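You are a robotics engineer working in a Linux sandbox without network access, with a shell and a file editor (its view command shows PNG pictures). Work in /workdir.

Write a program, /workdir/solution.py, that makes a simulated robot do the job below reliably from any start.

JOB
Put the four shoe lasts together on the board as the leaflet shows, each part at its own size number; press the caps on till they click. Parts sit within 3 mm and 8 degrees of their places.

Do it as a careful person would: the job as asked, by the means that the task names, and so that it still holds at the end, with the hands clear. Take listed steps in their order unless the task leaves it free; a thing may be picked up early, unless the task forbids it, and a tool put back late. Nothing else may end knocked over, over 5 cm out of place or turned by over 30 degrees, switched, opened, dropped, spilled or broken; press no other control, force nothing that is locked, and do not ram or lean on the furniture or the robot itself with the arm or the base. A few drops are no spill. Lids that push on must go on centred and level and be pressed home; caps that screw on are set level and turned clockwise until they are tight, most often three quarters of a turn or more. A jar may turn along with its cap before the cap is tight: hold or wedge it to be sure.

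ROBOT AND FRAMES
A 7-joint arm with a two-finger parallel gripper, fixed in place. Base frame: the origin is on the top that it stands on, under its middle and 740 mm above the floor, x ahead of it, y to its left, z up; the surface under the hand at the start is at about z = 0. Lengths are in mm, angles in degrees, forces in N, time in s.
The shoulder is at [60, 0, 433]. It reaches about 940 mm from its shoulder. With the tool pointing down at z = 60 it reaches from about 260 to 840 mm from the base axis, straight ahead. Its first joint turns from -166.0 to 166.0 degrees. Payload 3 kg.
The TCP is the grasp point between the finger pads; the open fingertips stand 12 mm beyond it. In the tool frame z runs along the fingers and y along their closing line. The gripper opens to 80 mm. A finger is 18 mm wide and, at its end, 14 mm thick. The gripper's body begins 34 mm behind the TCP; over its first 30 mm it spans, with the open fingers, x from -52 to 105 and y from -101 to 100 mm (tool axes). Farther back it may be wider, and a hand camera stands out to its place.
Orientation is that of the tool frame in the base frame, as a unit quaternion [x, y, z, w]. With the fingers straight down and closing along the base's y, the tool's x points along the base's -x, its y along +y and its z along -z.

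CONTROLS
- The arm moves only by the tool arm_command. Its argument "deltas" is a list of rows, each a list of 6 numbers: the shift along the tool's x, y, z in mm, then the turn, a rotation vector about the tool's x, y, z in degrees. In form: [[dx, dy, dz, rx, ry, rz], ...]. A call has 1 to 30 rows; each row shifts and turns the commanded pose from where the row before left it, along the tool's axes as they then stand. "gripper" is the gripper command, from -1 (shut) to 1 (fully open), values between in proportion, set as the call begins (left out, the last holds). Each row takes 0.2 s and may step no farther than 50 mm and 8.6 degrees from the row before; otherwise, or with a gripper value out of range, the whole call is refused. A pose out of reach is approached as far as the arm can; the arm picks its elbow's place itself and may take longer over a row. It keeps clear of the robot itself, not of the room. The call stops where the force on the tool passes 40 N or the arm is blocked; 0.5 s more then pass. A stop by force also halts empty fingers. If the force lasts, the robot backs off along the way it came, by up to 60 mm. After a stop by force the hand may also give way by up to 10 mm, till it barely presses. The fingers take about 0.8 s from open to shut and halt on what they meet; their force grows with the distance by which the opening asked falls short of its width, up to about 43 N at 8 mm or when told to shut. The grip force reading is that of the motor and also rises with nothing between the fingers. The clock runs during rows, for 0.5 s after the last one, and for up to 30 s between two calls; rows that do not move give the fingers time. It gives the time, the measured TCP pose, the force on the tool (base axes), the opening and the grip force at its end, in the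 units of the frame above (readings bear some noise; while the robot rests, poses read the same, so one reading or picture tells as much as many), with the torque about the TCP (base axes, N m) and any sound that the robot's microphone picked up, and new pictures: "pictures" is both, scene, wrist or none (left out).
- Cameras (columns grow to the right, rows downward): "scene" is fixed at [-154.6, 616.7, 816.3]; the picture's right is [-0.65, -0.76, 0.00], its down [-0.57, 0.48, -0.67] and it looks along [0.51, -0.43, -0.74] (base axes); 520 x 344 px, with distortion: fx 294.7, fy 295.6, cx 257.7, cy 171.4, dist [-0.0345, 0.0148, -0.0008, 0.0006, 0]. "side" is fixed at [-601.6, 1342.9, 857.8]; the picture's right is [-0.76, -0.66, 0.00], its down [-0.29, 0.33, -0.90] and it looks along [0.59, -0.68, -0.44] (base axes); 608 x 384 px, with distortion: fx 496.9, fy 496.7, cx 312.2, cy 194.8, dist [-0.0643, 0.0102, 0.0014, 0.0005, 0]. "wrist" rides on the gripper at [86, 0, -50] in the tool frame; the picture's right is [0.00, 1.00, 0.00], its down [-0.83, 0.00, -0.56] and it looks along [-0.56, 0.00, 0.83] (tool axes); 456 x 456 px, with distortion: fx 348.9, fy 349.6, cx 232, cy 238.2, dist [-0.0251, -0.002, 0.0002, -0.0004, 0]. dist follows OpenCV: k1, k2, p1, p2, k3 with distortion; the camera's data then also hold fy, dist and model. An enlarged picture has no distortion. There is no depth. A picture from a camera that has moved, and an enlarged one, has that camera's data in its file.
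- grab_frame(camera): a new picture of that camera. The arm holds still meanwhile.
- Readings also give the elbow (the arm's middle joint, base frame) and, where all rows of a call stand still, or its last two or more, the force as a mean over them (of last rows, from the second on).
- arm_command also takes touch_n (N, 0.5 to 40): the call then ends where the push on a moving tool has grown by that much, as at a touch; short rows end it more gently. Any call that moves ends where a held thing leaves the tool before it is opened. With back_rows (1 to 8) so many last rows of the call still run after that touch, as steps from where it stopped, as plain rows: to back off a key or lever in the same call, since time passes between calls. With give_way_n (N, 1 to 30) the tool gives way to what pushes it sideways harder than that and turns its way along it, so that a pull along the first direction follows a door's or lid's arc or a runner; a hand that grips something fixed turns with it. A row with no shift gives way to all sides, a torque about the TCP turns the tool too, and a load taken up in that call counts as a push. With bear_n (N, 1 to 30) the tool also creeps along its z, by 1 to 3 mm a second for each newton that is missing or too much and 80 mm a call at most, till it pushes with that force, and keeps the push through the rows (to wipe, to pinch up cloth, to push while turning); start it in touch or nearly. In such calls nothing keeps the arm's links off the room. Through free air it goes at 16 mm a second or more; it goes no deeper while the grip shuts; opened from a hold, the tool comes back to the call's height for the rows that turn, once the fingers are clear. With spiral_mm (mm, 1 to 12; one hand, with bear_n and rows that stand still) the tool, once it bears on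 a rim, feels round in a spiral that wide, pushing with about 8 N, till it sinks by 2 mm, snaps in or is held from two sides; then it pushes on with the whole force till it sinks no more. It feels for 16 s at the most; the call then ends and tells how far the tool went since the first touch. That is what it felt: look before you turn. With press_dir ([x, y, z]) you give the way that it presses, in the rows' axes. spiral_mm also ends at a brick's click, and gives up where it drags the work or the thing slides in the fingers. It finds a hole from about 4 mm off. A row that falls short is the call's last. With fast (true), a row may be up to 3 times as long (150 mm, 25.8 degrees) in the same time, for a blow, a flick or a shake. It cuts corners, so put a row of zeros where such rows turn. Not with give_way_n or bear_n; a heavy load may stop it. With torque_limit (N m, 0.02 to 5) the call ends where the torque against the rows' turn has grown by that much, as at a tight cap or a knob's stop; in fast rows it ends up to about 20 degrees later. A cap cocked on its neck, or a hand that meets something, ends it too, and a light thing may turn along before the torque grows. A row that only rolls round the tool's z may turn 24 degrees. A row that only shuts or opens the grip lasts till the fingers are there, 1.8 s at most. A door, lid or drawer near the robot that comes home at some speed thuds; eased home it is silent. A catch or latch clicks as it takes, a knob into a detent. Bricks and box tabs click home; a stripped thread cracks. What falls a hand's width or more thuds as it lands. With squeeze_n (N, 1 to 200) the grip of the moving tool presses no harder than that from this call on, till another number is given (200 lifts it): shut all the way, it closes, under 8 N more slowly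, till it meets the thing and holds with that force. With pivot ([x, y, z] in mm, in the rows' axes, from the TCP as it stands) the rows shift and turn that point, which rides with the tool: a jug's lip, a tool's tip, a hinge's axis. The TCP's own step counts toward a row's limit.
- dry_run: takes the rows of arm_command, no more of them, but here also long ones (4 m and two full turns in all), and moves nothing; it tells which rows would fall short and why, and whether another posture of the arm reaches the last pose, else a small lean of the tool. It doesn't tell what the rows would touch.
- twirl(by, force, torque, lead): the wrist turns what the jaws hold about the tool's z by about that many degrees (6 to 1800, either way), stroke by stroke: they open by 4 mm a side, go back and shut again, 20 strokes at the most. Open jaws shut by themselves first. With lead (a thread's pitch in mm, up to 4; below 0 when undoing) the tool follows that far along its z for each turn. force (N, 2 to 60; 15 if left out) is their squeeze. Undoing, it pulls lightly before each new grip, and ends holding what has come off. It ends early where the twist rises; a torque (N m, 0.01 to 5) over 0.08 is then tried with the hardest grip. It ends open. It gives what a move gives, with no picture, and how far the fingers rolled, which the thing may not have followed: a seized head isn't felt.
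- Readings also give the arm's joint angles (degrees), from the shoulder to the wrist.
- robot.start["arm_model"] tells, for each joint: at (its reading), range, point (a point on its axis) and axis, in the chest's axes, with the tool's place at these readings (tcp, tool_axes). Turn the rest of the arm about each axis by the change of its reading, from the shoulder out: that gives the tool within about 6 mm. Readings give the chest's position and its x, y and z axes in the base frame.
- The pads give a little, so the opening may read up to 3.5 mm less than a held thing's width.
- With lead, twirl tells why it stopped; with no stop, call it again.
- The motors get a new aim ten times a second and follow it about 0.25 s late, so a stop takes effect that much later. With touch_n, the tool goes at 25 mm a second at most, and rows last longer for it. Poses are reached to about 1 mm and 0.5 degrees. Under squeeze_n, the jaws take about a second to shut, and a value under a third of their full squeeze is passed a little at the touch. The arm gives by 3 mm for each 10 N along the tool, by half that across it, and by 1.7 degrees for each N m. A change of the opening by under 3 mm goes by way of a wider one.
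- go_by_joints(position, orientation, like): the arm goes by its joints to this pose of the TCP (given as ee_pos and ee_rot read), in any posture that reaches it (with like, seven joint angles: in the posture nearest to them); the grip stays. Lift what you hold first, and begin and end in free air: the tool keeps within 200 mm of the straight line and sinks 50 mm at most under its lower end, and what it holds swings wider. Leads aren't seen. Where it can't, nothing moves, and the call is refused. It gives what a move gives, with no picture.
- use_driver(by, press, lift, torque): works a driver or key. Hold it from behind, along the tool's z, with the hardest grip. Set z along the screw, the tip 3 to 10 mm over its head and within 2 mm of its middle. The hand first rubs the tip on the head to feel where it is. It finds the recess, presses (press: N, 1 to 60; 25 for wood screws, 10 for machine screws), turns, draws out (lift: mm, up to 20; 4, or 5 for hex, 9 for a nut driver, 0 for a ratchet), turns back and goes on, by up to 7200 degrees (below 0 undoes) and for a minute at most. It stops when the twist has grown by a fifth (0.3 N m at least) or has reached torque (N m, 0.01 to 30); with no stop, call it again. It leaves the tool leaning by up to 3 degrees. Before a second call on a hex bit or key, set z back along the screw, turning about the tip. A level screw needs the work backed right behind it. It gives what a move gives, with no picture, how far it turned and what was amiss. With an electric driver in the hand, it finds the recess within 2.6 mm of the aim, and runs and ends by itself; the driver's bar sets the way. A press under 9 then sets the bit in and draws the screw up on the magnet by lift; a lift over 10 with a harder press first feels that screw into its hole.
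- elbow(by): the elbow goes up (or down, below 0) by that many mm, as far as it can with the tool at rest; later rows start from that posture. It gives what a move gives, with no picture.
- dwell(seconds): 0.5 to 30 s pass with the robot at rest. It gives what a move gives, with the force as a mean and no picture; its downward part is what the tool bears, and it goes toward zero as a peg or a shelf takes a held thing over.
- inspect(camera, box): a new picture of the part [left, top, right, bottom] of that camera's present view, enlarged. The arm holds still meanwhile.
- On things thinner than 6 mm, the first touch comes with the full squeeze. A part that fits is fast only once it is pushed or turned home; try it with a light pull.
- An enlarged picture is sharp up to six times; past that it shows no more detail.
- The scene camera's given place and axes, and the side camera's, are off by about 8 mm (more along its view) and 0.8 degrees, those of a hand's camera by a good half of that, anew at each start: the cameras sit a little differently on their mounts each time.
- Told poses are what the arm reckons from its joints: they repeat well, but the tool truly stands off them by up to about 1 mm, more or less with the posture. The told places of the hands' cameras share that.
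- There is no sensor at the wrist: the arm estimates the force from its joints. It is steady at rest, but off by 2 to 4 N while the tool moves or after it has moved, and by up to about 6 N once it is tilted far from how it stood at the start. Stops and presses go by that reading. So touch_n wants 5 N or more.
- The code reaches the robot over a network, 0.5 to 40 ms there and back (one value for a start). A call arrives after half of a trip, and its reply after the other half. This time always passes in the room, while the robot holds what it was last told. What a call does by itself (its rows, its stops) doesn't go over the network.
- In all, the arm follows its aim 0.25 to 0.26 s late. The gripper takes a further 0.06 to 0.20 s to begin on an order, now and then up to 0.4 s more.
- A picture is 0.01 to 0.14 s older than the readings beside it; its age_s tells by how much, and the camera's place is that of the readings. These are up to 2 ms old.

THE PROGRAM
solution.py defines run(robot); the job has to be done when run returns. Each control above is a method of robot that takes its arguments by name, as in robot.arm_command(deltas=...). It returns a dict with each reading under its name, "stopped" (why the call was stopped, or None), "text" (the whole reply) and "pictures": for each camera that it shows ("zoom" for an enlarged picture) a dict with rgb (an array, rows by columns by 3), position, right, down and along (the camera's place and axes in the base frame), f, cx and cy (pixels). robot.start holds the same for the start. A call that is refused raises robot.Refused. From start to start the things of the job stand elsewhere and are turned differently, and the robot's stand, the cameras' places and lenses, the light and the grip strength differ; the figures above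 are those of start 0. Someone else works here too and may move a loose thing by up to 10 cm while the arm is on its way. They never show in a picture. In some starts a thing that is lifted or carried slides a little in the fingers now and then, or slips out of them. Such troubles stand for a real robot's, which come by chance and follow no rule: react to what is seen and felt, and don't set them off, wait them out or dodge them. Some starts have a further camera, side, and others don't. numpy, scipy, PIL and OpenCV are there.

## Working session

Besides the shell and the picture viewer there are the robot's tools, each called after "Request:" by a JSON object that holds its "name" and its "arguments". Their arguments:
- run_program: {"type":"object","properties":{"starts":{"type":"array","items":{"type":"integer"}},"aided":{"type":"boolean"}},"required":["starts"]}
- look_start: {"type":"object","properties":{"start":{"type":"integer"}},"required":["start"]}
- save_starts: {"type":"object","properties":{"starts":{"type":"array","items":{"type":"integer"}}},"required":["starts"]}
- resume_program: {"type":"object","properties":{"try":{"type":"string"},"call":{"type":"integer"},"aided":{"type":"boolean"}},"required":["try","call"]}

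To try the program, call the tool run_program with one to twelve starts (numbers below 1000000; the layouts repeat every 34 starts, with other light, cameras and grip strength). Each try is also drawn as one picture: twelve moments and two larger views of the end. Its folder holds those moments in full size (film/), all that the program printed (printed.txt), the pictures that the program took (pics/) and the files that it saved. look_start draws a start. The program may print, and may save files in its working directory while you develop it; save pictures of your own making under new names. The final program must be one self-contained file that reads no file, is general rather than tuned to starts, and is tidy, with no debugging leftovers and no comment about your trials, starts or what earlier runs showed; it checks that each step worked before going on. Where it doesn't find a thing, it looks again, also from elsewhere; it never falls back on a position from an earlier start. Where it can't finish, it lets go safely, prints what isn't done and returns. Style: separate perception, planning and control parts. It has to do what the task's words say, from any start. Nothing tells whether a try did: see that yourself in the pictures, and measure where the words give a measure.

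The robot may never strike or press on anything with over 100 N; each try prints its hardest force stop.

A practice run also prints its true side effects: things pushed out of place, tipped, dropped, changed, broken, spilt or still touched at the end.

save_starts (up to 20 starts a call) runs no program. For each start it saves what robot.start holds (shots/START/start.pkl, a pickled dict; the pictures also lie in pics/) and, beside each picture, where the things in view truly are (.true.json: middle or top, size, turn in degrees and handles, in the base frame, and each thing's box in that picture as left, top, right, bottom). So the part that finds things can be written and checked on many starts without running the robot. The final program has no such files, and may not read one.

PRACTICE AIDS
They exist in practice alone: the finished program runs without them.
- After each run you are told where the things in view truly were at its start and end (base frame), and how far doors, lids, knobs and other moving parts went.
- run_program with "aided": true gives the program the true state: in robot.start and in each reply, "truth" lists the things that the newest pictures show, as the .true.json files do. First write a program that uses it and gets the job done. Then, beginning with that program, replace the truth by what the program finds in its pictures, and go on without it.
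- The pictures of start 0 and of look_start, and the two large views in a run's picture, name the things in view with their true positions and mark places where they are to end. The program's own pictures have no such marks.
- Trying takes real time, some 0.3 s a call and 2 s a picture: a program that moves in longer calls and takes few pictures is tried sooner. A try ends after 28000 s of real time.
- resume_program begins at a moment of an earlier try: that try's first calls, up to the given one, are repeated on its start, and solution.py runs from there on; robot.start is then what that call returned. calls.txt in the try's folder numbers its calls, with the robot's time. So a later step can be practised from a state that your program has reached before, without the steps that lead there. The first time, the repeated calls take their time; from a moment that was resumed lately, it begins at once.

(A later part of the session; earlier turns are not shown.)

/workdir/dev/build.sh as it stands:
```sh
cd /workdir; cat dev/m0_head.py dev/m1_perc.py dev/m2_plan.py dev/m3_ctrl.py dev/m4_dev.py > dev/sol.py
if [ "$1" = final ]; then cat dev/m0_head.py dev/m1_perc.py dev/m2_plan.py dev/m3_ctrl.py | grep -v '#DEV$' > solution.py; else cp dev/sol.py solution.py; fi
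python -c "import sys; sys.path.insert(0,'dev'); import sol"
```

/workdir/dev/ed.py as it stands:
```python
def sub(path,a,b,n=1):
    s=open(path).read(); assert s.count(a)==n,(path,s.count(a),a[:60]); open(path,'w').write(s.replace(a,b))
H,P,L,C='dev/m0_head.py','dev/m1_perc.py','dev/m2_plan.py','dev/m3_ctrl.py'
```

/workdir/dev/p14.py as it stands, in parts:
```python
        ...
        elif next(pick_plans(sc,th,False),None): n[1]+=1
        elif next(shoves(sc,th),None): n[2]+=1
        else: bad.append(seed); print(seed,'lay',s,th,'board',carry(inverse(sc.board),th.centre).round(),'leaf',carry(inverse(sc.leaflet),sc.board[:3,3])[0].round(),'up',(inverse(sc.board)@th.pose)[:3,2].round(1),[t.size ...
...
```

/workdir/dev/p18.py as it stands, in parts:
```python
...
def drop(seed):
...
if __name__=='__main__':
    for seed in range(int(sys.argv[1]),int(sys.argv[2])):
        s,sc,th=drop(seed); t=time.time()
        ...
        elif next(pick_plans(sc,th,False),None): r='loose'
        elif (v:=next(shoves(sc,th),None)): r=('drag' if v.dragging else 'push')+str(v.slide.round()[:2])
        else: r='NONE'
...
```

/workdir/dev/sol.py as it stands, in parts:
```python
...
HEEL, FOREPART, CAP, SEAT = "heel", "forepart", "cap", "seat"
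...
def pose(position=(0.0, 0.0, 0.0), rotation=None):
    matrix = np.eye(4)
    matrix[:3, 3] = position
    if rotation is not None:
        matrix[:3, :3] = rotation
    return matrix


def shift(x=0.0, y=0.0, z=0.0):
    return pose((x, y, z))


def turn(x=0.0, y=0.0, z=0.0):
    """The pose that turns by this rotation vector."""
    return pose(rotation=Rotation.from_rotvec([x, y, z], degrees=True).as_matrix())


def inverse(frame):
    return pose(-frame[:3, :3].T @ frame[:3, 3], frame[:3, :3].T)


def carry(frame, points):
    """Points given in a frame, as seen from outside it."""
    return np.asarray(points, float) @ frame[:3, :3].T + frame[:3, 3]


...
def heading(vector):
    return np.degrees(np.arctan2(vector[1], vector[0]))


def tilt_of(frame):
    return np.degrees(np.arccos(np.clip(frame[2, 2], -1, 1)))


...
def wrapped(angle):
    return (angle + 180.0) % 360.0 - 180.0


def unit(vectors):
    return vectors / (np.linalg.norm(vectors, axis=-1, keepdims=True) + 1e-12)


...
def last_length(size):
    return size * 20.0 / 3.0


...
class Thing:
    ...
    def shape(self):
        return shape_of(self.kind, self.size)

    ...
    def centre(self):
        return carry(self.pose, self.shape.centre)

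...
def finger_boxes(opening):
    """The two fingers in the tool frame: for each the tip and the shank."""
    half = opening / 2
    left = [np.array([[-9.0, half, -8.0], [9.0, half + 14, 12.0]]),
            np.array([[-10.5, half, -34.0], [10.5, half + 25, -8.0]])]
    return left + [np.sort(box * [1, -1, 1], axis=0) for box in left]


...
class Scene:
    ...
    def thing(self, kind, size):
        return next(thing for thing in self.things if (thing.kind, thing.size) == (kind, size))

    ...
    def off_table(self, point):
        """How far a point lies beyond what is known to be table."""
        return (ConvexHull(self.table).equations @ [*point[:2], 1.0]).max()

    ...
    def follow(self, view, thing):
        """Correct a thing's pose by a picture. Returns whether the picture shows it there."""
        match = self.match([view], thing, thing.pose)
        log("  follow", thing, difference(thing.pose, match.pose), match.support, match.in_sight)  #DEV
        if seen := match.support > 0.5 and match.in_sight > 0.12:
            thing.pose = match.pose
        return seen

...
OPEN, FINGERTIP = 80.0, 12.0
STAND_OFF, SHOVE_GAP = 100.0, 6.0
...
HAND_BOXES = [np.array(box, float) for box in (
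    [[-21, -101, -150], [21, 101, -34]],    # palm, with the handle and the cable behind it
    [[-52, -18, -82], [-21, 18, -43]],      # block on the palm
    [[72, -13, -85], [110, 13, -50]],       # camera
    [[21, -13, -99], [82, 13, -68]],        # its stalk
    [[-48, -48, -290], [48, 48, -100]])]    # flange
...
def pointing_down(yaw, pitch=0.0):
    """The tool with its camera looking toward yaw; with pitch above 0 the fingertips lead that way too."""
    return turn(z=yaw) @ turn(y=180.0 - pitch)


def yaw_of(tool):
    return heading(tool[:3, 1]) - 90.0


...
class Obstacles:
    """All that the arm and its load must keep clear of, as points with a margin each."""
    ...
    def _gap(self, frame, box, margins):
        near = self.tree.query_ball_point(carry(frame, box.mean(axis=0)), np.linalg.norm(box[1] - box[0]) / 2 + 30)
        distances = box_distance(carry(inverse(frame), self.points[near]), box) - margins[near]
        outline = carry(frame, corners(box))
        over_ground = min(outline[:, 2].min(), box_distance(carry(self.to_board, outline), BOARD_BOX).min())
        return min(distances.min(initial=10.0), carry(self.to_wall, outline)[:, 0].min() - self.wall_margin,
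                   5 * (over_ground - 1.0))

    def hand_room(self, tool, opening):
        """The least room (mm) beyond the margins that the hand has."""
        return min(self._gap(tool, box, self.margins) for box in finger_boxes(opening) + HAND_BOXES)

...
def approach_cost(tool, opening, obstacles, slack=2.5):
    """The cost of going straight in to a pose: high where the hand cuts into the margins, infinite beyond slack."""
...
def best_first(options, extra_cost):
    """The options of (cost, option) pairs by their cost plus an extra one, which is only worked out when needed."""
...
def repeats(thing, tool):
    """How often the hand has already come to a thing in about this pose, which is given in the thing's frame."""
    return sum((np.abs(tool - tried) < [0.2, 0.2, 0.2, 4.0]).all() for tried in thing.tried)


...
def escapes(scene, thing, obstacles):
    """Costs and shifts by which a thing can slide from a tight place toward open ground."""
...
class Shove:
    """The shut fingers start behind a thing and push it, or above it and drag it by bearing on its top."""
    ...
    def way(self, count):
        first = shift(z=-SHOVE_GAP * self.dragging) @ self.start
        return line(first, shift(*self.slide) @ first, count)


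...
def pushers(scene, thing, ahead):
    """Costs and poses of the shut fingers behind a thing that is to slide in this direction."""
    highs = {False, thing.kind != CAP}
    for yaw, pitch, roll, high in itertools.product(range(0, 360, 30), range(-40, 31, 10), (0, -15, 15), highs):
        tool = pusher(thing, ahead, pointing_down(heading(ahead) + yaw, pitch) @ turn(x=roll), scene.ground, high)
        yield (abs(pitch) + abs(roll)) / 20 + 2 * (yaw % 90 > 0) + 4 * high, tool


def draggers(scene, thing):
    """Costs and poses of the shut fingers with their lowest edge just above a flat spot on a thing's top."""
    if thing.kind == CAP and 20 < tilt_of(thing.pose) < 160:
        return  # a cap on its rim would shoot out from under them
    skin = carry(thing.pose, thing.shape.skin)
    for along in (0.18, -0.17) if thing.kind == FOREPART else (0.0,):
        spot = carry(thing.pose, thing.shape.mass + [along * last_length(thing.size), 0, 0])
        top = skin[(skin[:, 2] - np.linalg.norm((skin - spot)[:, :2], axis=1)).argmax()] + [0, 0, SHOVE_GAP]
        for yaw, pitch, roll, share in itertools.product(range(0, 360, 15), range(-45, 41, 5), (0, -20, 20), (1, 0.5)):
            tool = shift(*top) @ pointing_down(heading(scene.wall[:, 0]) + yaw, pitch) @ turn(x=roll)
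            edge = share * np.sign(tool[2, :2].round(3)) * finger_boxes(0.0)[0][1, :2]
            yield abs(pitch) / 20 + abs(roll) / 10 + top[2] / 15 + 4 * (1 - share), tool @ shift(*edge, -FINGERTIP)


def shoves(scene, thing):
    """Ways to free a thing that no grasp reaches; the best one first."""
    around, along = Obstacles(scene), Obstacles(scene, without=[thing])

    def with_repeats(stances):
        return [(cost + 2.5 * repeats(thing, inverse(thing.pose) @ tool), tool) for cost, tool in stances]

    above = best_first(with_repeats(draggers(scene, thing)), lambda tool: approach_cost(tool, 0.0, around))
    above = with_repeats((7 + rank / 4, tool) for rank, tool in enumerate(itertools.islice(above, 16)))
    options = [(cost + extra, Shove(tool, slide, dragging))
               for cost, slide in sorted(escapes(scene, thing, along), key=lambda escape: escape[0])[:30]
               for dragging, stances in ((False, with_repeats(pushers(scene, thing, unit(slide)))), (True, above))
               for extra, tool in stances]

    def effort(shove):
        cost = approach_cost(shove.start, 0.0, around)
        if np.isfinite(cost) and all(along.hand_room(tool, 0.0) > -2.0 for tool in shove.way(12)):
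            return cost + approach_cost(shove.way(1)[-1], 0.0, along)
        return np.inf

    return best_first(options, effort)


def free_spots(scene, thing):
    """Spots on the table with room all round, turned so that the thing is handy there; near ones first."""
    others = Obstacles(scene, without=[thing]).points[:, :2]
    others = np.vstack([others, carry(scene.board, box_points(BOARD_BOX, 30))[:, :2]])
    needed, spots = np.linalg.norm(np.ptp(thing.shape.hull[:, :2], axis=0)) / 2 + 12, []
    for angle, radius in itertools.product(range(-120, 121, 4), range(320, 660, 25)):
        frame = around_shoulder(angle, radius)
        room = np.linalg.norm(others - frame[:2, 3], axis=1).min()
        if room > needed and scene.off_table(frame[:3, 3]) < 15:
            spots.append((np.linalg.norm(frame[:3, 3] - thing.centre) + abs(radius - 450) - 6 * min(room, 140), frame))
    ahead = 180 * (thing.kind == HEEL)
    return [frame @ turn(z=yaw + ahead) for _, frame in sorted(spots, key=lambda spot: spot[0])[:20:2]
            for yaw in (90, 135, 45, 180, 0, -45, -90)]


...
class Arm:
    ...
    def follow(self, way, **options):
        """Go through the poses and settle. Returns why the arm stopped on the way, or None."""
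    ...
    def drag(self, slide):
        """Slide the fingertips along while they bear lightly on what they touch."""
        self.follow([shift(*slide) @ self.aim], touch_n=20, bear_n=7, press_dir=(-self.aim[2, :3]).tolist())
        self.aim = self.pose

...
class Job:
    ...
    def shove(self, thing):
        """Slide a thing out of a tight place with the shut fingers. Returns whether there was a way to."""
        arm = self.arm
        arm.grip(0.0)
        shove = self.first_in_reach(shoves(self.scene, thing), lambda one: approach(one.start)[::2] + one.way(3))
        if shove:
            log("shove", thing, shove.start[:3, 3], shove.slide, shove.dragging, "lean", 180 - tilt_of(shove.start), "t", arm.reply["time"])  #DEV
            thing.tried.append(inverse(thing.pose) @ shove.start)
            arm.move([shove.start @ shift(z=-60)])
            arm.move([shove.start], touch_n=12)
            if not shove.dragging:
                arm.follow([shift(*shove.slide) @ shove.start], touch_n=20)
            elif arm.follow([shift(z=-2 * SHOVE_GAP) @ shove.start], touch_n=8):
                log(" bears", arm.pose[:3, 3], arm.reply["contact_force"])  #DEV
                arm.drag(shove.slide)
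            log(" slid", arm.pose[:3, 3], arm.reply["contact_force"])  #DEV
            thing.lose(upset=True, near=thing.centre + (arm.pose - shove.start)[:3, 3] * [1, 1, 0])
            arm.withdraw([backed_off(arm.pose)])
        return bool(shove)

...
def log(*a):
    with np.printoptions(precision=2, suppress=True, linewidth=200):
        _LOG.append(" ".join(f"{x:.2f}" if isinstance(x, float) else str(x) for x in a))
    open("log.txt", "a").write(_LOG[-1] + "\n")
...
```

Request:
{"name": "run_program", "arguments": {"starts": [3405], "aided": true}}

```text
start 3405: the program ran to its end; ended at 280 s after 168 calls; force stops 0; side effects: none; picture: runs/040_start3405/film.png
truly, at the start (base frame, mm): heel block middle [309.0, -251.0, 30.0], turned -125.0 degrees; last forepart middle [402.0, 426.0, 25.0], turned 158.0 degrees; heel block middle [197.0, 544.0, 32.0], turned -10.0 degrees; last forepart middle [500.0, -361.0, 27.0], turned -67.0 degrees; heel block middle [218.0, -211.0, 33.0], turned -40.0 degrees; last forepart middle [488.0, 590.0, 28.0], turned -13.0 degrees; heel block middle [148.0, 354.0, 35.0], turned -86.0 degrees; last forepart middle [468.0, -129.0, 30.0], turned 111.0 degrees; size cap middle [627.0, 418.0, 6.0], turned 122.0 degrees; size cap middle [292.0, -313.0, 6.0], turned 139.0 degrees; size cap middle [131.0, -211.0, 6.0], turned -143.0 degrees; size cap middle [247.0, 361.0, 6.0], turned 42.0 degrees; leaflet middle [582.0, 155.0, 133.0], turned -88.0 degrees
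truly, at the end (base frame, mm): heel block middle [309.0, -251.0, 30.0], turned -125.0 degrees; last forepart middle [361.0, 446.0, 25.0], turned 153.0 degrees; heel block middle [252.0, 504.0, 32.0], turned -9.0 degrees; last forepart middle [500.0, -361.0, 27.0], turned -67.0 degrees; heel block middle [218.0, -211.0, 33.0], turned -40.0 degrees; last forepart middle [488.0, 591.0, 28.0], turned -13.0 degrees; heel block middle [148.0, 354.0, 35.0], turned -86.0 degrees; last forepart middle [468.0, -129.0, 30.0], turned 111.0 degrees; size cap middle [627.0, 418.0, 6.0], turned 122.0 degrees; size cap middle [292.0, -313.0, 6.0], turned 139.0 degrees; size cap middle [131.0, -211.0, 6.0], turned -143.0 degrees; size cap middle [247.0, 414.0, 6.0], turned 42.0 degrees; leaflet middle [582.0, 155.0, 133.0], turned -88.0 degrees
Not done: heel 21, heel 23, heel 25, heel 27, forepart 21, forepart 23, forepart 25, forepart 27, cap 21, cap 23, cap 25, cap 27
```

```bash
cd /workdir && grep -v "^  \[\|  follow\|^search\|relax" runs/040_start3405/log.txt | cut -c1-170; cat /tmp/p18a.txt
```

```text
mount [-3.28  3.53 -4.18 -0.07  0.71  0.28] 3068 10 [359.11 129.63] -180.00
missing []
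RESULT none cap 21
RESULT none cap 23
RESULT none cap 25
shove cap 27 [244.85 360.67  31.89] [ 0. 70.  0.] True lean 30.00 t 56.20
 STOP [ 81.  44. -14. 126.   9.  41. -15.] [245.7, 360.4, 25.8] [-1.0, -0.5, 1.1] 0.00 stopped in row 2: the force on the tool changed by as much as was aske
 bears [245.7 360.4  25.8] [-1.0, -0.5, 1.1]
 slid [245.9 430.3  21.9] [1.3, -0.8, -0.3]
 identify cap 27 0.73 (np.float64(0.0), array([246.03, 412.91,  -0.  ]))
RESULT cap 27 [-0.05 52.35 -0.  ] tilt 0.00
shove forepart 21 [394.4  389.57  70.82] [-49.5 -49.5   0. ] True lean 39.67 t 90.20
 STOP [  40.   53.   10.   95.   -7.   73. -148.] [393.7, 389.5, 64.7] [2.1, -1.3, 2.9] 0.00 stopped in row 2: the force on the tool changed by as much as was aske
 bears [393.7 389.5  64.7] [2.1, -1.3, 2.9]
 slid [344.8 339.9  59.2] [1.8, -2.0, 3.0]
 identify forepart 21 [0.63 0.61 0.6  0.65 0.95 0.6  0.49 0.47] 1.39 [343.09 342.91  -0.31]
RESULT forepart 21 [-39.75 -49.05   0.  ] tilt 0.00
shove forepart 25 [495.39 625.91  72.67] [ -0. -70.   0.] True lean 30.00 t 129.90
 slid [496.7 625.8  65.6] [0.4, -1.9, 6.8]
 identify forepart 25 [0.42 0.43 0.41 0.45 0.5  0.62 0.94 0.53] 0.43 [499.16 634.14  -1.2 ]
RESULT forepart 25 [ 0.88  0.39 -0.  ] tilt 0.00
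shove heel 23 [194.33 540.76  78.48] [ 49.5 -49.5   0. ] True lean 30.00 t 164.50
 STOP [ 15.  70.  53. 110. -40.  43. -94.] [194.3, 541.9, 77.5] [2.6, -1.3, 1.7] 0.00 stopped in row 1: the force on the tool changed by as much as was aske
 bears [194.3 541.9  77.5] [2.6, -1.3, 1.7]
 slid [244.3 493.5  77.5] [-1.0, 0.1, 7.9]
 identify heel 23 [0.69 0.92 0.81 0.55 0.45 0.47 0.44 0.43] 1.41 [241.89 464.    -0.19]
RESULT heel 23 [ 50.15 -49.02   0.  ] tilt 0.00
shove heel 23 [244.53 492.21  78.48] [49.5 49.5  0. ] True lean 30.00 t 207.50
 STOP [  28.   48.   33.  122.    9.   27. -119.] [245.7, 492.5, 77.0] [2.3, -1.3, 0.4] 0.00 stopped in row 1: the force on the tool changed by as much as was aske
 bears [245.7 492.5  77. ] [2.3, -1.3, 0.4]
 slid [295.1 542.1  49.9] [0.7, -1.1, -0.2]
 identify heel 23 [0.71 0.92 0.81 0.56 0.45 0.43 0.41 0.41] 1.21 [246.62 472.39   0.16]
RESULT heel 23 [4.33 8.48 0.  ] tilt 0.00
shove forepart 21 [367.55 391.46  41.79] [ 0. 70.  0.] True lean 30.00 t 249.10
 STOP [  17.   58.   34.  105.  -33.   60. -154.] [367.6, 392.9, 36.2] [1.4, -0.5, 1.3] 0.00 stopped in row 2: the force on the tool changed by as much as was aske
 bears [367.6 392.9  36.2] [1.4, -0.5, 1.3]
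 slid [367.5 463.   35.7] [0.8, -2.2, 6.3]
 identify forepart 21 [0.65 0.63 0.62 0.65 0.96 0.61 0.53 0.47] 1.37 [343.26 412.24  -0.8 ]
RESULT forepart 21 [ 0.02 69.24  0.  ] tilt 0.00
PEAK MB 298 cpu 46.78
0 lay 28 heel 25 NONE wall [  28. -263.] yaw 100 up [0. 0. 1.] 18
1 lay 16 forepart 25 drag[-77. -21.] wall [ 35. 399.] yaw -73 up [-0.4 -0.  -0.9] 12
2 lay 28 forepart 23 drag[-57. -57.] wall [ 30. 331.] yaw 91 up [-0.4 -0.  -0.9] 14
3 lay 27 cap 21 NONE wall [ 10. 410.] yaw 57 up [ 0.6  0.8 -0. ] 19
4 lay 24 heel 27 fit wall [  57. -432.] yaw 44 up [0. 0. 1.] 0
5 lay 22 forepart 27 loose wall [  67. -295.] yaw -168 up [0. 0. 1.] 1
6 lay 15 forepart 25 drag[-77. -21.] wall [ 34. 393.] yaw -79 up [0. 0. 1.] 12
7 lay 32 cap 25 NONE wall [ 10. 241.] yaw -86 up [-0.  0. -1.] 18
8 lay 24 heel 23 NONE wall [ 37. 275.] yaw 141 up [0. 0. 1.] 18
9 lay 14 forepart 27 loose wall [  60. -413.] yaw -23 up [-0.4 -0.  -0.9] 5
10 lay 26 forepart 27 loose wall [  45. -287.] yaw 108 up [-0.4 -0.  -0.9] 3
11 lay 4 cap 21 NONE wall [  17. -446.] yaw 142 up [ 0.8 -0.6 -0. ] 18
12 lay 20 heel 23 loose wall [ 36. 416.] yaw -75 up [ 0.1 -1.  -0.1] 0
13 lay 30 forepart 27 drag[-120.    0.] wall [  32. -276.] yaw 98 up [-0.4 -0.  -0.9] 13
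14 lay 5 forepart 27 drag[-80.   0.] wall [ 51. 342.] yaw -51 up [-0.4 -0.  -0.9] 12
15 lay 31 cap 25 NONE wall [ 26. 235.] yaw -177 up [-0. -0. -1.] 18
16 lay 18 heel 25 loose wall [  30. -447.] yaw 91 up [ 0.1 -1.  -0.1] 1
17 lay 25 forepart 27 drag[-80.   0.] wall [  32. -464.] yaw -99 up [0. 0. 1.] 12
18 lay 30 forepart 23 drag[   0. -120.] wall [ 26. 368.] yaw -85 up [0. 0. 1.] 13
19 lay 20 cap 23 NONE wall [ 11. 447.] yaw 162 up [1.  0.1 0. ] 18
20 lay 30 heel 23 loose wall [ 30. 336.] yaw -86 up [ 0.1  1.  -0.1] 1
21 lay 10 forepart 27 loose wall [ 58. 470.] yaw 162 up [-0.4 -0.  -0.9] 7
22 lay 26 forepart 23 drag[-69. -40.] wall [ 49. 305.] yaw 97 up [-0.4 -0.  -0.9] 10
23 lay 1 cap 25 loose wall [ 24. 329.] yaw -14 up [ 0.9 -0.4 -0. ] 13
24 lay 13 heel 23 drag[-103.  -61.] wall [ 20. 301.] yaw -88 up [0. 0. 1.] 9
25 lay 17 forepart 21 loose wall [  43. -386.] yaw 111 up [0. 0. 1.] 3
26 lay 29 forepart 23 drag[-69. -40.] wall [ 46. 360.] yaw 81 up [0. 0. 1.] 10
27 lay 0 cap 25 NONE wall [  10. -275.] yaw -76 up [0. 0. 1.] 16
28 lay 22 heel 27 drag[-80.   0.] wall [  22. -314.] yaw 171 up [-1.  0.  0.] 9
29 lay 31 forepart 21 drag[-86.  84.] wall [  25. -383.] yaw 93 up [-0.4 -0.  -0.9] 13
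30 lay 3 forepart 21 loose wall [  42. -423.] yaw -48 up [0. 0. 1.] 3
31 lay 18 cap 27 NONE wall [  10. -282.] yaw 62 up [-0.6 -0.8 -0. ] 20
32 lay 29 heel 21 drag[-69.  40.] wall [  39. -302.] yaw -43 up [ 0.1 -1.  -0.1] 9
33 lay 29 forepart 23 drag[-77.  21.] wall [  34. -447.] yaw 109 up [-0.4 -0.  -0.9] 12
34 lay 2 forepart 21 drag[-104.  -60.] wall [ 26. 472.] yaw 94 up [-0.4 -0.  -0.9] 9
```

```bash
cd /workdir && pkill -f p18.py; python - <<'EOF'
import sys; sys.path.insert(0,'dev')
from ed import *
sub(C,'''            if not shove.dragging:
                arm.follow([shift(*shove.slide) @ shove.start], touch_n=20)
            elif arm.follow([shift(z=-2 * SHOVE_GAP) @ shove.start], touch_n=8):
                log(" bears", arm.pose[:3, 3], arm.reply["contact_force"])  #DEV
                arm.drag(shove.slide)
''','''            if shove.dragging:
                arm.follow([shift(z=-2 * SHOVE_GAP) @ shove.start], touch_n=8)
                log(" bears", arm.pose[:3, 3], arm.reply["contact_force"])  #DEV
                arm.drag(shove.slide)
            else:
                arm.follow([shift(*shove.slide) @ shove.start], touch_n=20)
''')
s=open(L).read(); i=s.index('def draggers(scene, thing):'); j=s.index('def free_spots')
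s=s[:i]+'''def draggers(scene, thing):
    """Costs and poses of the shut fingers with their lowest edge just above a flat spot on a thing's top."""
    skin = carry(thing.pose, thing.shape.skin)
    stances = list(itertools.product(range(0, 360, 15), range(-45, 41, 5), range(-45, 46, 15), (1.0, 0.3)))
    for along in (0.18, -0.17) if thing.kind == FOREPART else (0.0,):
        spot = carry(thing.pose, thing.shape.mass + [along * last_length(thing.size), 0, 0])
        top = skin[(skin[:, 2] - np.linalg.norm((skin - spot)[:, :2], axis=1)).argmax()] + [0, 0, SHOVE_GAP]
        for yaw, pitch, roll, share in stances:
            tool = shift(*top) @ pointing_down(heading(scene.wall[:, 0]) + yaw, pitch) @ turn(x=roll)
            edge = np.sign(tool[2, :2].round(3)) * finger_boxes(0.0)[0][1, :2]
            tool = shift(z=(1 - share) * edge @ tool[2, :2]) @ tool @ shift(*share * edge, -FINGERTIP)
            yield abs(pitch) / 20 + abs(roll) / 10 + top[2] / 15 + 4 * (1 - share), tool


def shoves(scene, thing):
    """Ways to free a thing that no grasp reaches; the best one first. A cap that can roll is dragged last of all."""
    around, along = Obstacles(scene), Obstacles(scene, without=[thing])
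    dragging_cost = 30 if thing.kind == CAP and 20 < tilt_of(thing.pose) < 160 else 7

    def with_repeats(stances):
        return [(cost + 2.5 * repeats(thing, inverse(thing.pose) @ tool), tool) for cost, tool in stances]

    above = best_first(with_repeats(draggers(scene, thing)), lambda tool: approach_cost(tool, 0.0, around, slack=3.8))
    above = with_repeats((dragging_cost + rank / 4, tool) for rank, tool in enumerate(itertools.islice(above, 16)))
    options = [(cost + extra, Shove(tool, slide, dragging))
               for cost, slide in sorted(escapes(scene, thing, along), key=lambda escape: escape[0])[:30]
               for dragging, stances in ((False, with_repeats(pushers(scene, thing, unit(slide)))), (True, above))
               for extra, tool in stances]

    def effort(shove):
        cost = approach_cost(shove.start, 0.0, around, slack=3.8 if shove.dragging else 2.5)
        if np.isfinite(cost) and all(along.hand_room(tool, 0.0) > -2.0 for tool in shove.way(12)):
            return cost + approach_cost(shove.way(1)[-1], 0.0, along)
        return np.inf

    return best_first(options, effort)


'''+s[j:]
open(L,'w').write(s)
s=open('dev/p18.py').read()
s=s.replace("for seed in range(int(sys.argv[1]),int(sys.argv[2])):","for seed in range(int(sys.argv[1]),int(sys.argv[2])) if len(sys.argv)==3 else map(int,sys.argv[1].split(',')):").replace("+str(v.slide.round()[:2])","+str(v.slide.round()[:2])+f' lean {180-tilt_of(v.start):.0f}'")
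open('dev/p18.py','w').write(s)
EOF
sh dev/build.sh; export OMP_NUM_THREADS=1 OPENBLAS_NUM_THREADS=1; grep NONE /tmp/p18a.txt | cut -d' ' -f1 | tr '\n' ','; (python dev/p18.py 0,3,7,8,11 > /tmp/a.txt & python dev/p18.py 15,19,27,31,1 > /tmp/b.txt; wait); cat /tmp/a.txt /tmp/b.txt
```

```text
0,3,7,8,11,15,19,27,31,35,0 lay 28 heel 25 drag[-139.  -80.] lean 47 wall [  28. -263.] yaw 100 up [0. 0. 1.] 13
3 lay 27 cap 21 NONE wall [ 10. 410.] yaw 57 up [ 0.6  0.8 -0. ] 24
7 lay 32 cap 25 NONE wall [ 10. 241.] yaw -86 up [-0.  0. -1.] 21
8 lay 24 heel 23 drag[-69.  40.] lean 48 wall [ 37. 275.] yaw 141 up [0. 0. 1.] 14
11 lay 4 cap 21 drag[-104.  -60.] lean 40 wall [  17. -446.] yaw 142 up [ 0.8 -0.6 -0. ] 24
15 lay 31 cap 25 NONE wall [ 26. 235.] yaw -177 up [-0. -0. -1.] 22
19 lay 20 cap 23 NONE wall [ 11. 447.] yaw 162 up [1.  0.1 0. ] 24
27 lay 0 cap 25 NONE wall [  10. -275.] yaw -76 up [0. 0. 1.] 21
31 lay 18 cap 27 NONE wall [  10. -282.] yaw 62 up [-0.6 -0.8 -0. ] 25
1 lay 16 forepart 25 drag[-77. -21.] lean 35 wall [ 35. 399.] yaw -73 up [-0.4 -0.  -0.9] 13
```

```bash
cd /workdir && cat > dev/p19.py <<'EOF'
import sys; sys.path.insert(0,'dev')
from p18 import *
for seed in map(int,sys.argv[1:]):
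    s,sc,th=drop(seed); around,along=Obstacles(sc),Obstacles(sc,without=[th])
    E=sorted(escapes(sc,th,along),key=lambda e:e[0]); print(seed,th,th.centre.round(),len(E),sc.off_table(th.centre).round())
    R=sorted(((around.hand_room(t,0.),c,t) for c,t in draggers(sc,th) if abs(wrapped(yaw_of(t)-heading(sc.wall[:,0])-180))<20),key=lambda r:-r[0])[:5]
    for r,c,t in R:
        t2=shift(z=-6)@t
        print('  ',round(r,1),round(c,1),'lean',round(180-tilt_of(t)),t[2,:2].round(2),'cost',approach_cost(t,0.,around,3.8),[round(float(along._gap(t2,b,along.margins)),1) for b in finger_boxes(0)+HAND_BOXES])
EOF
export OMP_NUM_THREADS=1 OPENBLAS_NUM_THREADS=1; python dev/p19.py 19 27 3 15
```

```text
19 cap 23 [ 683. -317.   10.] 33 193.0
   -3.8 6.5 lean 40 [-0.64  0.  ] cost inf [-3.8, 7.9, -3.8, 7.9, 10.0, -1.4, 7.4, 10.0, 10.0]
   -4.4 9.5 lean 48 [-0.64  0.38] cost inf [-3.1, 9.1, -4.4, 6.9, 9.9, 0.2, -22.5, 10.0, 10.0]
   -4.4 9.5 lean 48 [-0.64 -0.38] cost inf [-4.4, 6.9, -3.1, 9.1, 9.9, 0.2, -22.5, 10.0, 10.0]
   -5.1 8.0 lean 42 [-0.64  0.2 ] cost inf [-5.1, 6.1, -3.9, 8.3, 8.9, -0.6, 0.3, 10.0, 10.0]
   -5.1 8.0 lean 42 [-0.64 -0.2 ] cost inf [-3.9, 8.3, -5.1, 6.1, 8.9, -0.6, 0.3, 10.0, 10.0]
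27 cap 25 [702. 307.   6.] 33 180.0
   -4.8 8.7 lean 45 [-0.57 -0.41] cost inf [-4.1, 6.4, -3.3, 7.7, 0.6, -4.8, -17.7, 10.0, 10.0]
   -7.0 8.4 lean 41 [-0.5  -0.43] cost inf [-4.0, 7.4, -7.0, 2.0, -6.1, -5.7, 10.0, 10.0, 10.0]
   -7.5 5.7 lean 35 [-0.57  0.  ] cost inf [-3.9, 6.4, -3.9, 6.4, -3.2, -7.5, 10.0, 10.0, 10.0]
   -8.1 3.1 lean 40 [-0.64  0.  ] cost inf [-8.1, 3.6, -8.1, 3.6, -2.1, -5.7, -37.1, 10.0, 10.0]
   -8.5 7.2 lean 38 [-0.57 -0.21] cost inf [-4.0, 6.9, -5.5, 4.2, -6.3, -6.8, 6.7, 10.0, 10.0]
3 cap 21 [ 684. -278.   10.] 30 236.0
   -5.0 6.5 lean 40 [-0.64  0.  ] cost inf [-5.0, 6.7, -5.0, 6.7, 10.0, -2.6, 7.4, 10.0, 10.0]
   -5.5 9.5 lean 48 [-0.64  0.38] cost inf [-4.3, 7.9, -5.5, 5.8, 8.8, -1.0, -22.5, 10.0, 10.0]
   -5.5 9.5 lean 48 [-0.64 -0.38] cost inf [-5.5, 5.8, -4.3, 7.9, 8.8, -1.0, -22.5, 10.0, 10.0]
   -6.3 8.0 lean 42 [-0.64  0.2 ] cost inf [-6.3, 5.0, -5.0, 7.2, 7.7, -1.8, 0.3, 10.0, 10.0]
   -6.3 8.0 lean 42 [-0.64 -0.2 ] cost inf [-5.0, 7.2, -6.3, 5.0, 7.7, -1.8, 0.3, 10.0, 10.0]
15 cap 25 [ 666. -256.    6.] 32 215.0
   -9.8 7.9 lean 36 [-0.34  0.47] cost inf [6.8, 10.0, 10.0, 10.0, -7.4, -1.5, -3.9, 0.4, -5.7]
   -10.8 8.2 lean 38 [-0.42  0.45] cost inf [10.0, 10.0, 8.9, 10.0, -9.1, -10.8, 10.0, 10.0, 7.3]
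   -12.4 5.1 lean 36 [-0.34  0.47] cost inf [-1.1, 4.7, 2.9, 10.0, -12.4, -9.4, 2.8, 6.3, -7.0]
   -12.6 5.4 lean 38 [-0.42  0.45] cost inf [0.4, 7.8, 3.9, 10.0, -9.0, -3.2, 5.4, 6.6, -13.6]
   -12.7 7.7 lean 33 [-0.26  0.48] cost inf [8.8, 10.0, 10.0, 10.0, -5.4, -12.7, 10.0, 10.0, 7.8]
```

```bash
cd /workdir && sed -i 's/        elif next(shoves(sc,th),None): n\[2\]+=1/        elif (v:=next(shoves(sc,th),None)): n[2]+=1; print(seed,"drag" if v.dragging else "push",v.slide.round(),round(180-tilt_of(v.start)),round(tilt_of(th.pose)),flush=True)/' dev/p14.py && cat dev/sol.py dev/x4.py > solution.py; export OMP_NUM_THREADS=1 OPENBLAS_NUM_THREADS=1; (nohup python dev/p14.py 0 70 > /tmp/p14.txt 2>&1 &)
```

```text
(no output)
```

Request:
{"name": "resume_program", "arguments": {"try": "036_start3422", "call": 341}}

```text
start 3422: the program ran to its end; ended at 507 s after 67 calls; force stops 0; side effects: none; picture: runs/041_start3422/film.png
truly, at the start (base frame, mm): heel block middle [205.0, -243.0, 30.0], turned 45.0 degrees; last forepart middle [293.0, 314.0, 25.0], turned 159.0 degrees; heel block middle [440.0, 425.0, 32.0], turned -29.0 degrees; last forepart middle [621.0, -317.0, 27.0], turned 22.0 degrees; heel block middle [440.0, -489.0, 33.0], turned -4.0 degrees; last forepart middle [208.0, 507.0, 28.0], turned 159.0 degrees; heel block middle [104.0, 405.0, 35.0], turned 50.0 degrees; last forepart middle [378.0, -230.0, 30.0], turned -89.0 degrees; size cap middle [177.0, 250.0, 6.0], turned 37.0 degrees; size cap middle [527.0, -219.0, 6.0], turned -71.0 degrees; size cap middle [521.0, -259.0, 6.0], turned 174.0 degrees; size cap middle [531.0, 506.0, 6.0], turned -56.0 degrees; leaflet middle [568.0, 61.0, 133.0],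 turned -88.0 degrees
truly, at the end (base frame, mm): heel block middle [388.0, 168.0, 44.0], turned -90.0 degrees; last forepart middle [321.0, 169.0, 39.0], turned -90.0 degrees; heel block middle [391.0, 76.0, 46.0], turned -90.0 degrees; last forepart middle [318.0, 78.0, 41.0], turned -90.0 degrees; heel block middle [393.0, -16.0, 47.0], turned -91.0 degrees; last forepart middle [314.0, -14.0, 42.0], turned -90.0 degrees; heel block middle [396.0, -108.0, 49.0], turned -90.0 degrees; last forepart middle [309.0, -107.0, 44.0], turned -90.0 degrees; size cap middle [177.0, 250.0, 6.0], turned 37.0 degrees; size cap middle [381.0, -308.0, 6.0], turned -43.0 degrees; size cap middle [521.0, -259.0, 6.0], turned 174.0 degrees; size cap middle [531.0, 506.0, 6.0], turned -56.0 degrees; leaflet middle [568.0, 61.0, 133.0], turned -88.0 degrees
Not done: cap 21, cap 23, cap 25, cap 27
```

```bash
cd /workdir && grep -v "^  \[\|  follow" runs/041_start3422/log.txt | cut -c1-170; cat /tmp/p14.txt
```

```text
search forepart 23 [ 640. -250.    0.] False [ 648.94 -248.47   25.  ]
 identify forepart 23 [0.96] 1.10 [ 660.49 -288.72    1.46]
shove forepart 23 [ 661.73 -268.48   72.81] [-69.28 -40.01   0.  ] True lean 33.23 t 443.80
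 STOP [-60.  61.  35. 106.  12.   8. -60.] [661.4, -268.0, 66.1] [-1.7, -1.7, 0.3] 0.00 stopped in row 2: the force on the tool changed by as much as was aske
 bears [ 661.4 -268.    66.1] [-1.7, -1.7, 0.3]
 slid [ 593.3 -308.    65.6] [0.2, 0.6, 7.5]
 relax [-84.3  45.9  44.2 124.2  11.2  13.5 -66.6] [ 544.1 -334.2  145.5]
search forepart 23 [ 587.4  -282.06   26.95] False [ 587.   -287.54   25.  ]
 identify forepart 23 [0.96] 0.03 [ 592.1  -328.59    0.15]
take forepart 23 [ 592.16 -328.62    0.  ] tilt 0.00 cost 1.50 lean 0.00 t 482.20
 hover [ 0.35 -0.29  0.    0.    0.    0.26] 0.95 0.94 [ -48.9   41.4   17.9  109.5  -22.8   32.3 -108.9]
 at grasp [ 0.2  -0.3   0.    0.    0.   -0.25] 0.99 0.28
 width 46.20 47.43 26.30
 in hand [ 0.03 -0.35  0.41  0.01  0.04  0.23] 0.99 0.27 46.20
 in hand [ 0.09 -0.04 -0.05  0.03 -0.2   0.02] 0.99 0.27 46.20
 in hand [-0.01 -0.    0.07  0.01 -0.07  0.  ] 0.98 0.21 46.20
 entry [ 0.54  0.01 -0.42  0.03 -0.15 -0.15] [-3.3, 0.4, 0.2] askew [ 0.5  -0.22 46.4   0.    0.   -0.33]
 down [-0.44 -0.3   0.29  0.06 -0.01  0.02] [-1.5, -0.7, 0.5]
 confirm forepart 23 True [-0.   -0.28 -0.    0.    0.    0.1 ] 0.20
PEAK MB 163 cpu 21.99
```

```bash
cd /workdir && sh dev/build.sh final && grep -c "DEV\|log(" solution.py; awk 'length>120' solution.py | head; python -m pyflakes solution.py 2>/dev/null; python - <<'EOF'
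import ast,re
s=open('/workdir/solution.py').read(); t=ast.parse(s)
names=[n.name for n in ast.walk(t) if isinstance(n,(ast.FunctionDef,ast.ClassDef))]
names+=[x.id for n in t.body if isinstance(n,ast.Assign) for g in n.targets for x in ast.walk(g) if isinstance(x,ast.Name)]
print('unused:',[n for n in names if len(re.findall(r'\b'+n+r'\b',s))<2 and not n.startswith('__')])
EOF
sed -n '/^def escapes/,/^def free_spots/p' solution.py; cat /tmp/p14.txt
```

```text
5
unused: ['run']
def escapes(scene, thing, obstacles):
    """Costs and shifts by which a thing can slide from a tight place toward open ground."""
    tall = KDTree(15 * np.unique(np.round(obstacles.points[obstacles.points[:, 2] > 3 * BOARD_TOP, :2] / 15), axis=0))

    def room(frame):
        from_wall = carry(obstacles.to_wall @ frame, thing.shape.hull)[:, 0].min()
        return min(0.0, obstacles.thing_room(thing.shape, frame), from_wall)

    def fits(slide):
        return (room(shift(*slide) @ thing.pose) > room(thing.pose) - 2.0
                and scene.off_table(thing.centre + slide) < max(30.0, scene.off_table(thing.centre)))

    def cost(slide):
        bound = min(110.0, carry(obstacles.to_wall, thing.centre + slide)[0])
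        return np.linalg.norm(slide) / 50 - np.minimum(bound, tall.query((thing.centre + slide)[:2], 40)[0]).mean() / 5

    for ahead in circle(24) @ scene.board[:3, :3].T:
        slides = list(itertools.takewhile(fits, np.outer(range(10, 330, 10), ahead)))
        useful = [(cost(slide), slide) for slide in slides[3::4] if cost(slide) < cost(0 * slide)]
        yield from useful[:1] + sorted(useful[1:], key=lambda escape: escape[0])[:2]


@dataclass
class Shove:
    """The shut fingers start behind a thing and push it, or above it and drag it by bearing on its top."""
    start: np.ndarray
    slide: np.ndarray
    dragging: bool

    def way(self, count):
        first = shift(z=-SHOVE_GAP * self.dragging) @ self.start
        return line(first, shift(*self.slide) @ first, count)


def pusher(thing, ahead, rotation, ground, high):
    """The tool that stands behind a thing with shut fingers, ready to push at its centre of mass or near its top."""
    mass, hull = carry(thing.pose, thing.shape.mass), carry(thing.pose, thing.shape.hull)
    tool = shift(*mass) @ rotation @ shift(z=-FINGERTIP)
    tips = carry(tool, np.vstack([corners(box) for box in finger_boxes(0.0)[::2]]))
    back = (tips @ ahead).max() - (hull @ ahead).min() + SHOVE_GAP
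    height = max(mass[2] - 2.0, ground(mass) + 2.5, high * (hull[:, 2].max() - 12.0))
    return shift(z=height - tips[:, 2].min()) @ shift(*-back * ahead) @ tool


def pushers(scene, thing, ahead):
    """Costs and poses of the shut fingers behind a thing that is to slide in this direction."""
    highs = {False, thing.kind != CAP}
    for yaw, pitch, roll, high in itertools.product(range(0, 360, 30), range(-40, 31, 10), (0, -15, 15), highs):
        tool = pusher(thing, ahead, pointing_down(heading(ahead) + yaw, pitch) @ turn(x=roll), scene.ground, high)
        yield (abs(pitch) + abs(roll)) / 20 + 2 * (yaw % 90 > 0) + 4 * high, tool


def draggers(scene, thing):
    """Costs and poses of the shut fingers with their lowest edge just above a flat spot on a thing's top."""
    skin = carry(thing.pose, thing.shape.skin)
    stances = list(itertools.product(range(0, 360, 15), range(-45, 41, 5), range(-45, 46, 15), (1.0, 0.3)))
    for along in (0.18, -0.17) if thing.kind == FOREPART else (0.0,):
        spot = carry(thing.pose, thing.shape.mass + [along * last_length(thing.size), 0, 0])
        top = skin[(skin[:, 2] - np.linalg.norm((skin - spot)[:, :2], axis=1)).argmax()] + [0, 0, SHOVE_GAP]
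        for yaw, pitch, roll, share in stances:
            tool = shift(*top) @ pointing_down(heading(scene.wall[:, 0]) + yaw, pitch) @ turn(x=roll)
            edge = np.sign(tool[2, :2].round(3)) * finger_boxes(0.0)[0][1, :2]
            tool = shift(z=(1 - share) * edge @ tool[2, :2]) @ tool @ shift(*share * edge, -FINGERTIP)
            yield abs(pitch) / 20 + abs(roll) / 10 + top[2] / 15 + 4 * (1 - share), tool


def shoves(scene, thing):
    """Ways to free a thing that no grasp reaches; the best one first. A cap that can roll is dragged last of all."""
    around, along = Obstacles(scene), Obstacles(scene, without=[thing])
    dragging_cost = 30 if thing.kind == CAP and 20 < tilt_of(thing.pose) < 160 else 7

    def with_repeats(stances):
        return [(cost + 2.5 * repeats(thing, inverse(thing.pose) @ tool), tool) for cost, tool in stances]

    above = best_first(with_repeats(draggers(scene, thing)), lambda tool: approach_cost(tool, 0.0, around, slack=3.8))
    above = with_repeats((dragging_cost + rank / 4, tool) for rank, tool in enumerate(itertools.islice(above, 16)))
    options = [(cost + extra, Shove(tool, slide, dragging))
               for cost, slide in sorted(escapes(scene, thing, along), key=lambda escape: escape[0])[:30]
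               for dragging, stances in ((False, with_repeats(pushers(scene, thing, unit(slide)))), (True, above))
               for extra, tool in stances]

    def effort(shove):
        cost = approach_cost(shove.start, 0.0, around, slack=3.8 if shove.dragging else 2.5)
        if np.isfinite(cost) and all(along.hand_room(tool, 0.0) > -2.0 for tool in shove.way(12)):
            return cost + approach_cost(shove.way(1)[-1], 0.0, along)
        return np.inf

    return best_first(options, effort)


def free_spots(scene, thing):
```

```bash
cd /workdir && grep -n "DEV\|log(" solution.py | cut -c1-140; ps aux | grep p14 | head -3; cat /tmp/p14.txt
```

```text
600:                          lambda paper, ground: np.clip(np.log(paper.min(axis=-1) / ground.min(axis=-1)), -0.4, 0.4))
616:                     lambda table, wall: np.minimum(np.abs(np.log(table / wall)).max(axis=-1), 0.4),
639:        fall = np.tanh(np.linalg.norm(np.log((smooth[:, 5:-11] + 12) / (smooth[:, 11:-5] + 12)), axis=2) / 0.5)
934:            bare &= np.abs(np.log((ring[:, 1] + 8) / (np.median(ring[:, 1]) + 8))) < 0.3
935:            bare &= np.abs(np.log((ring + 8) / (np.median(view.rgb[blob], axis=0) + 8))).max(axis=1) > 0.3
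agent    14596  0.0  0.0   4320  2680 ?        S    04:58   0:00 grep p14
```

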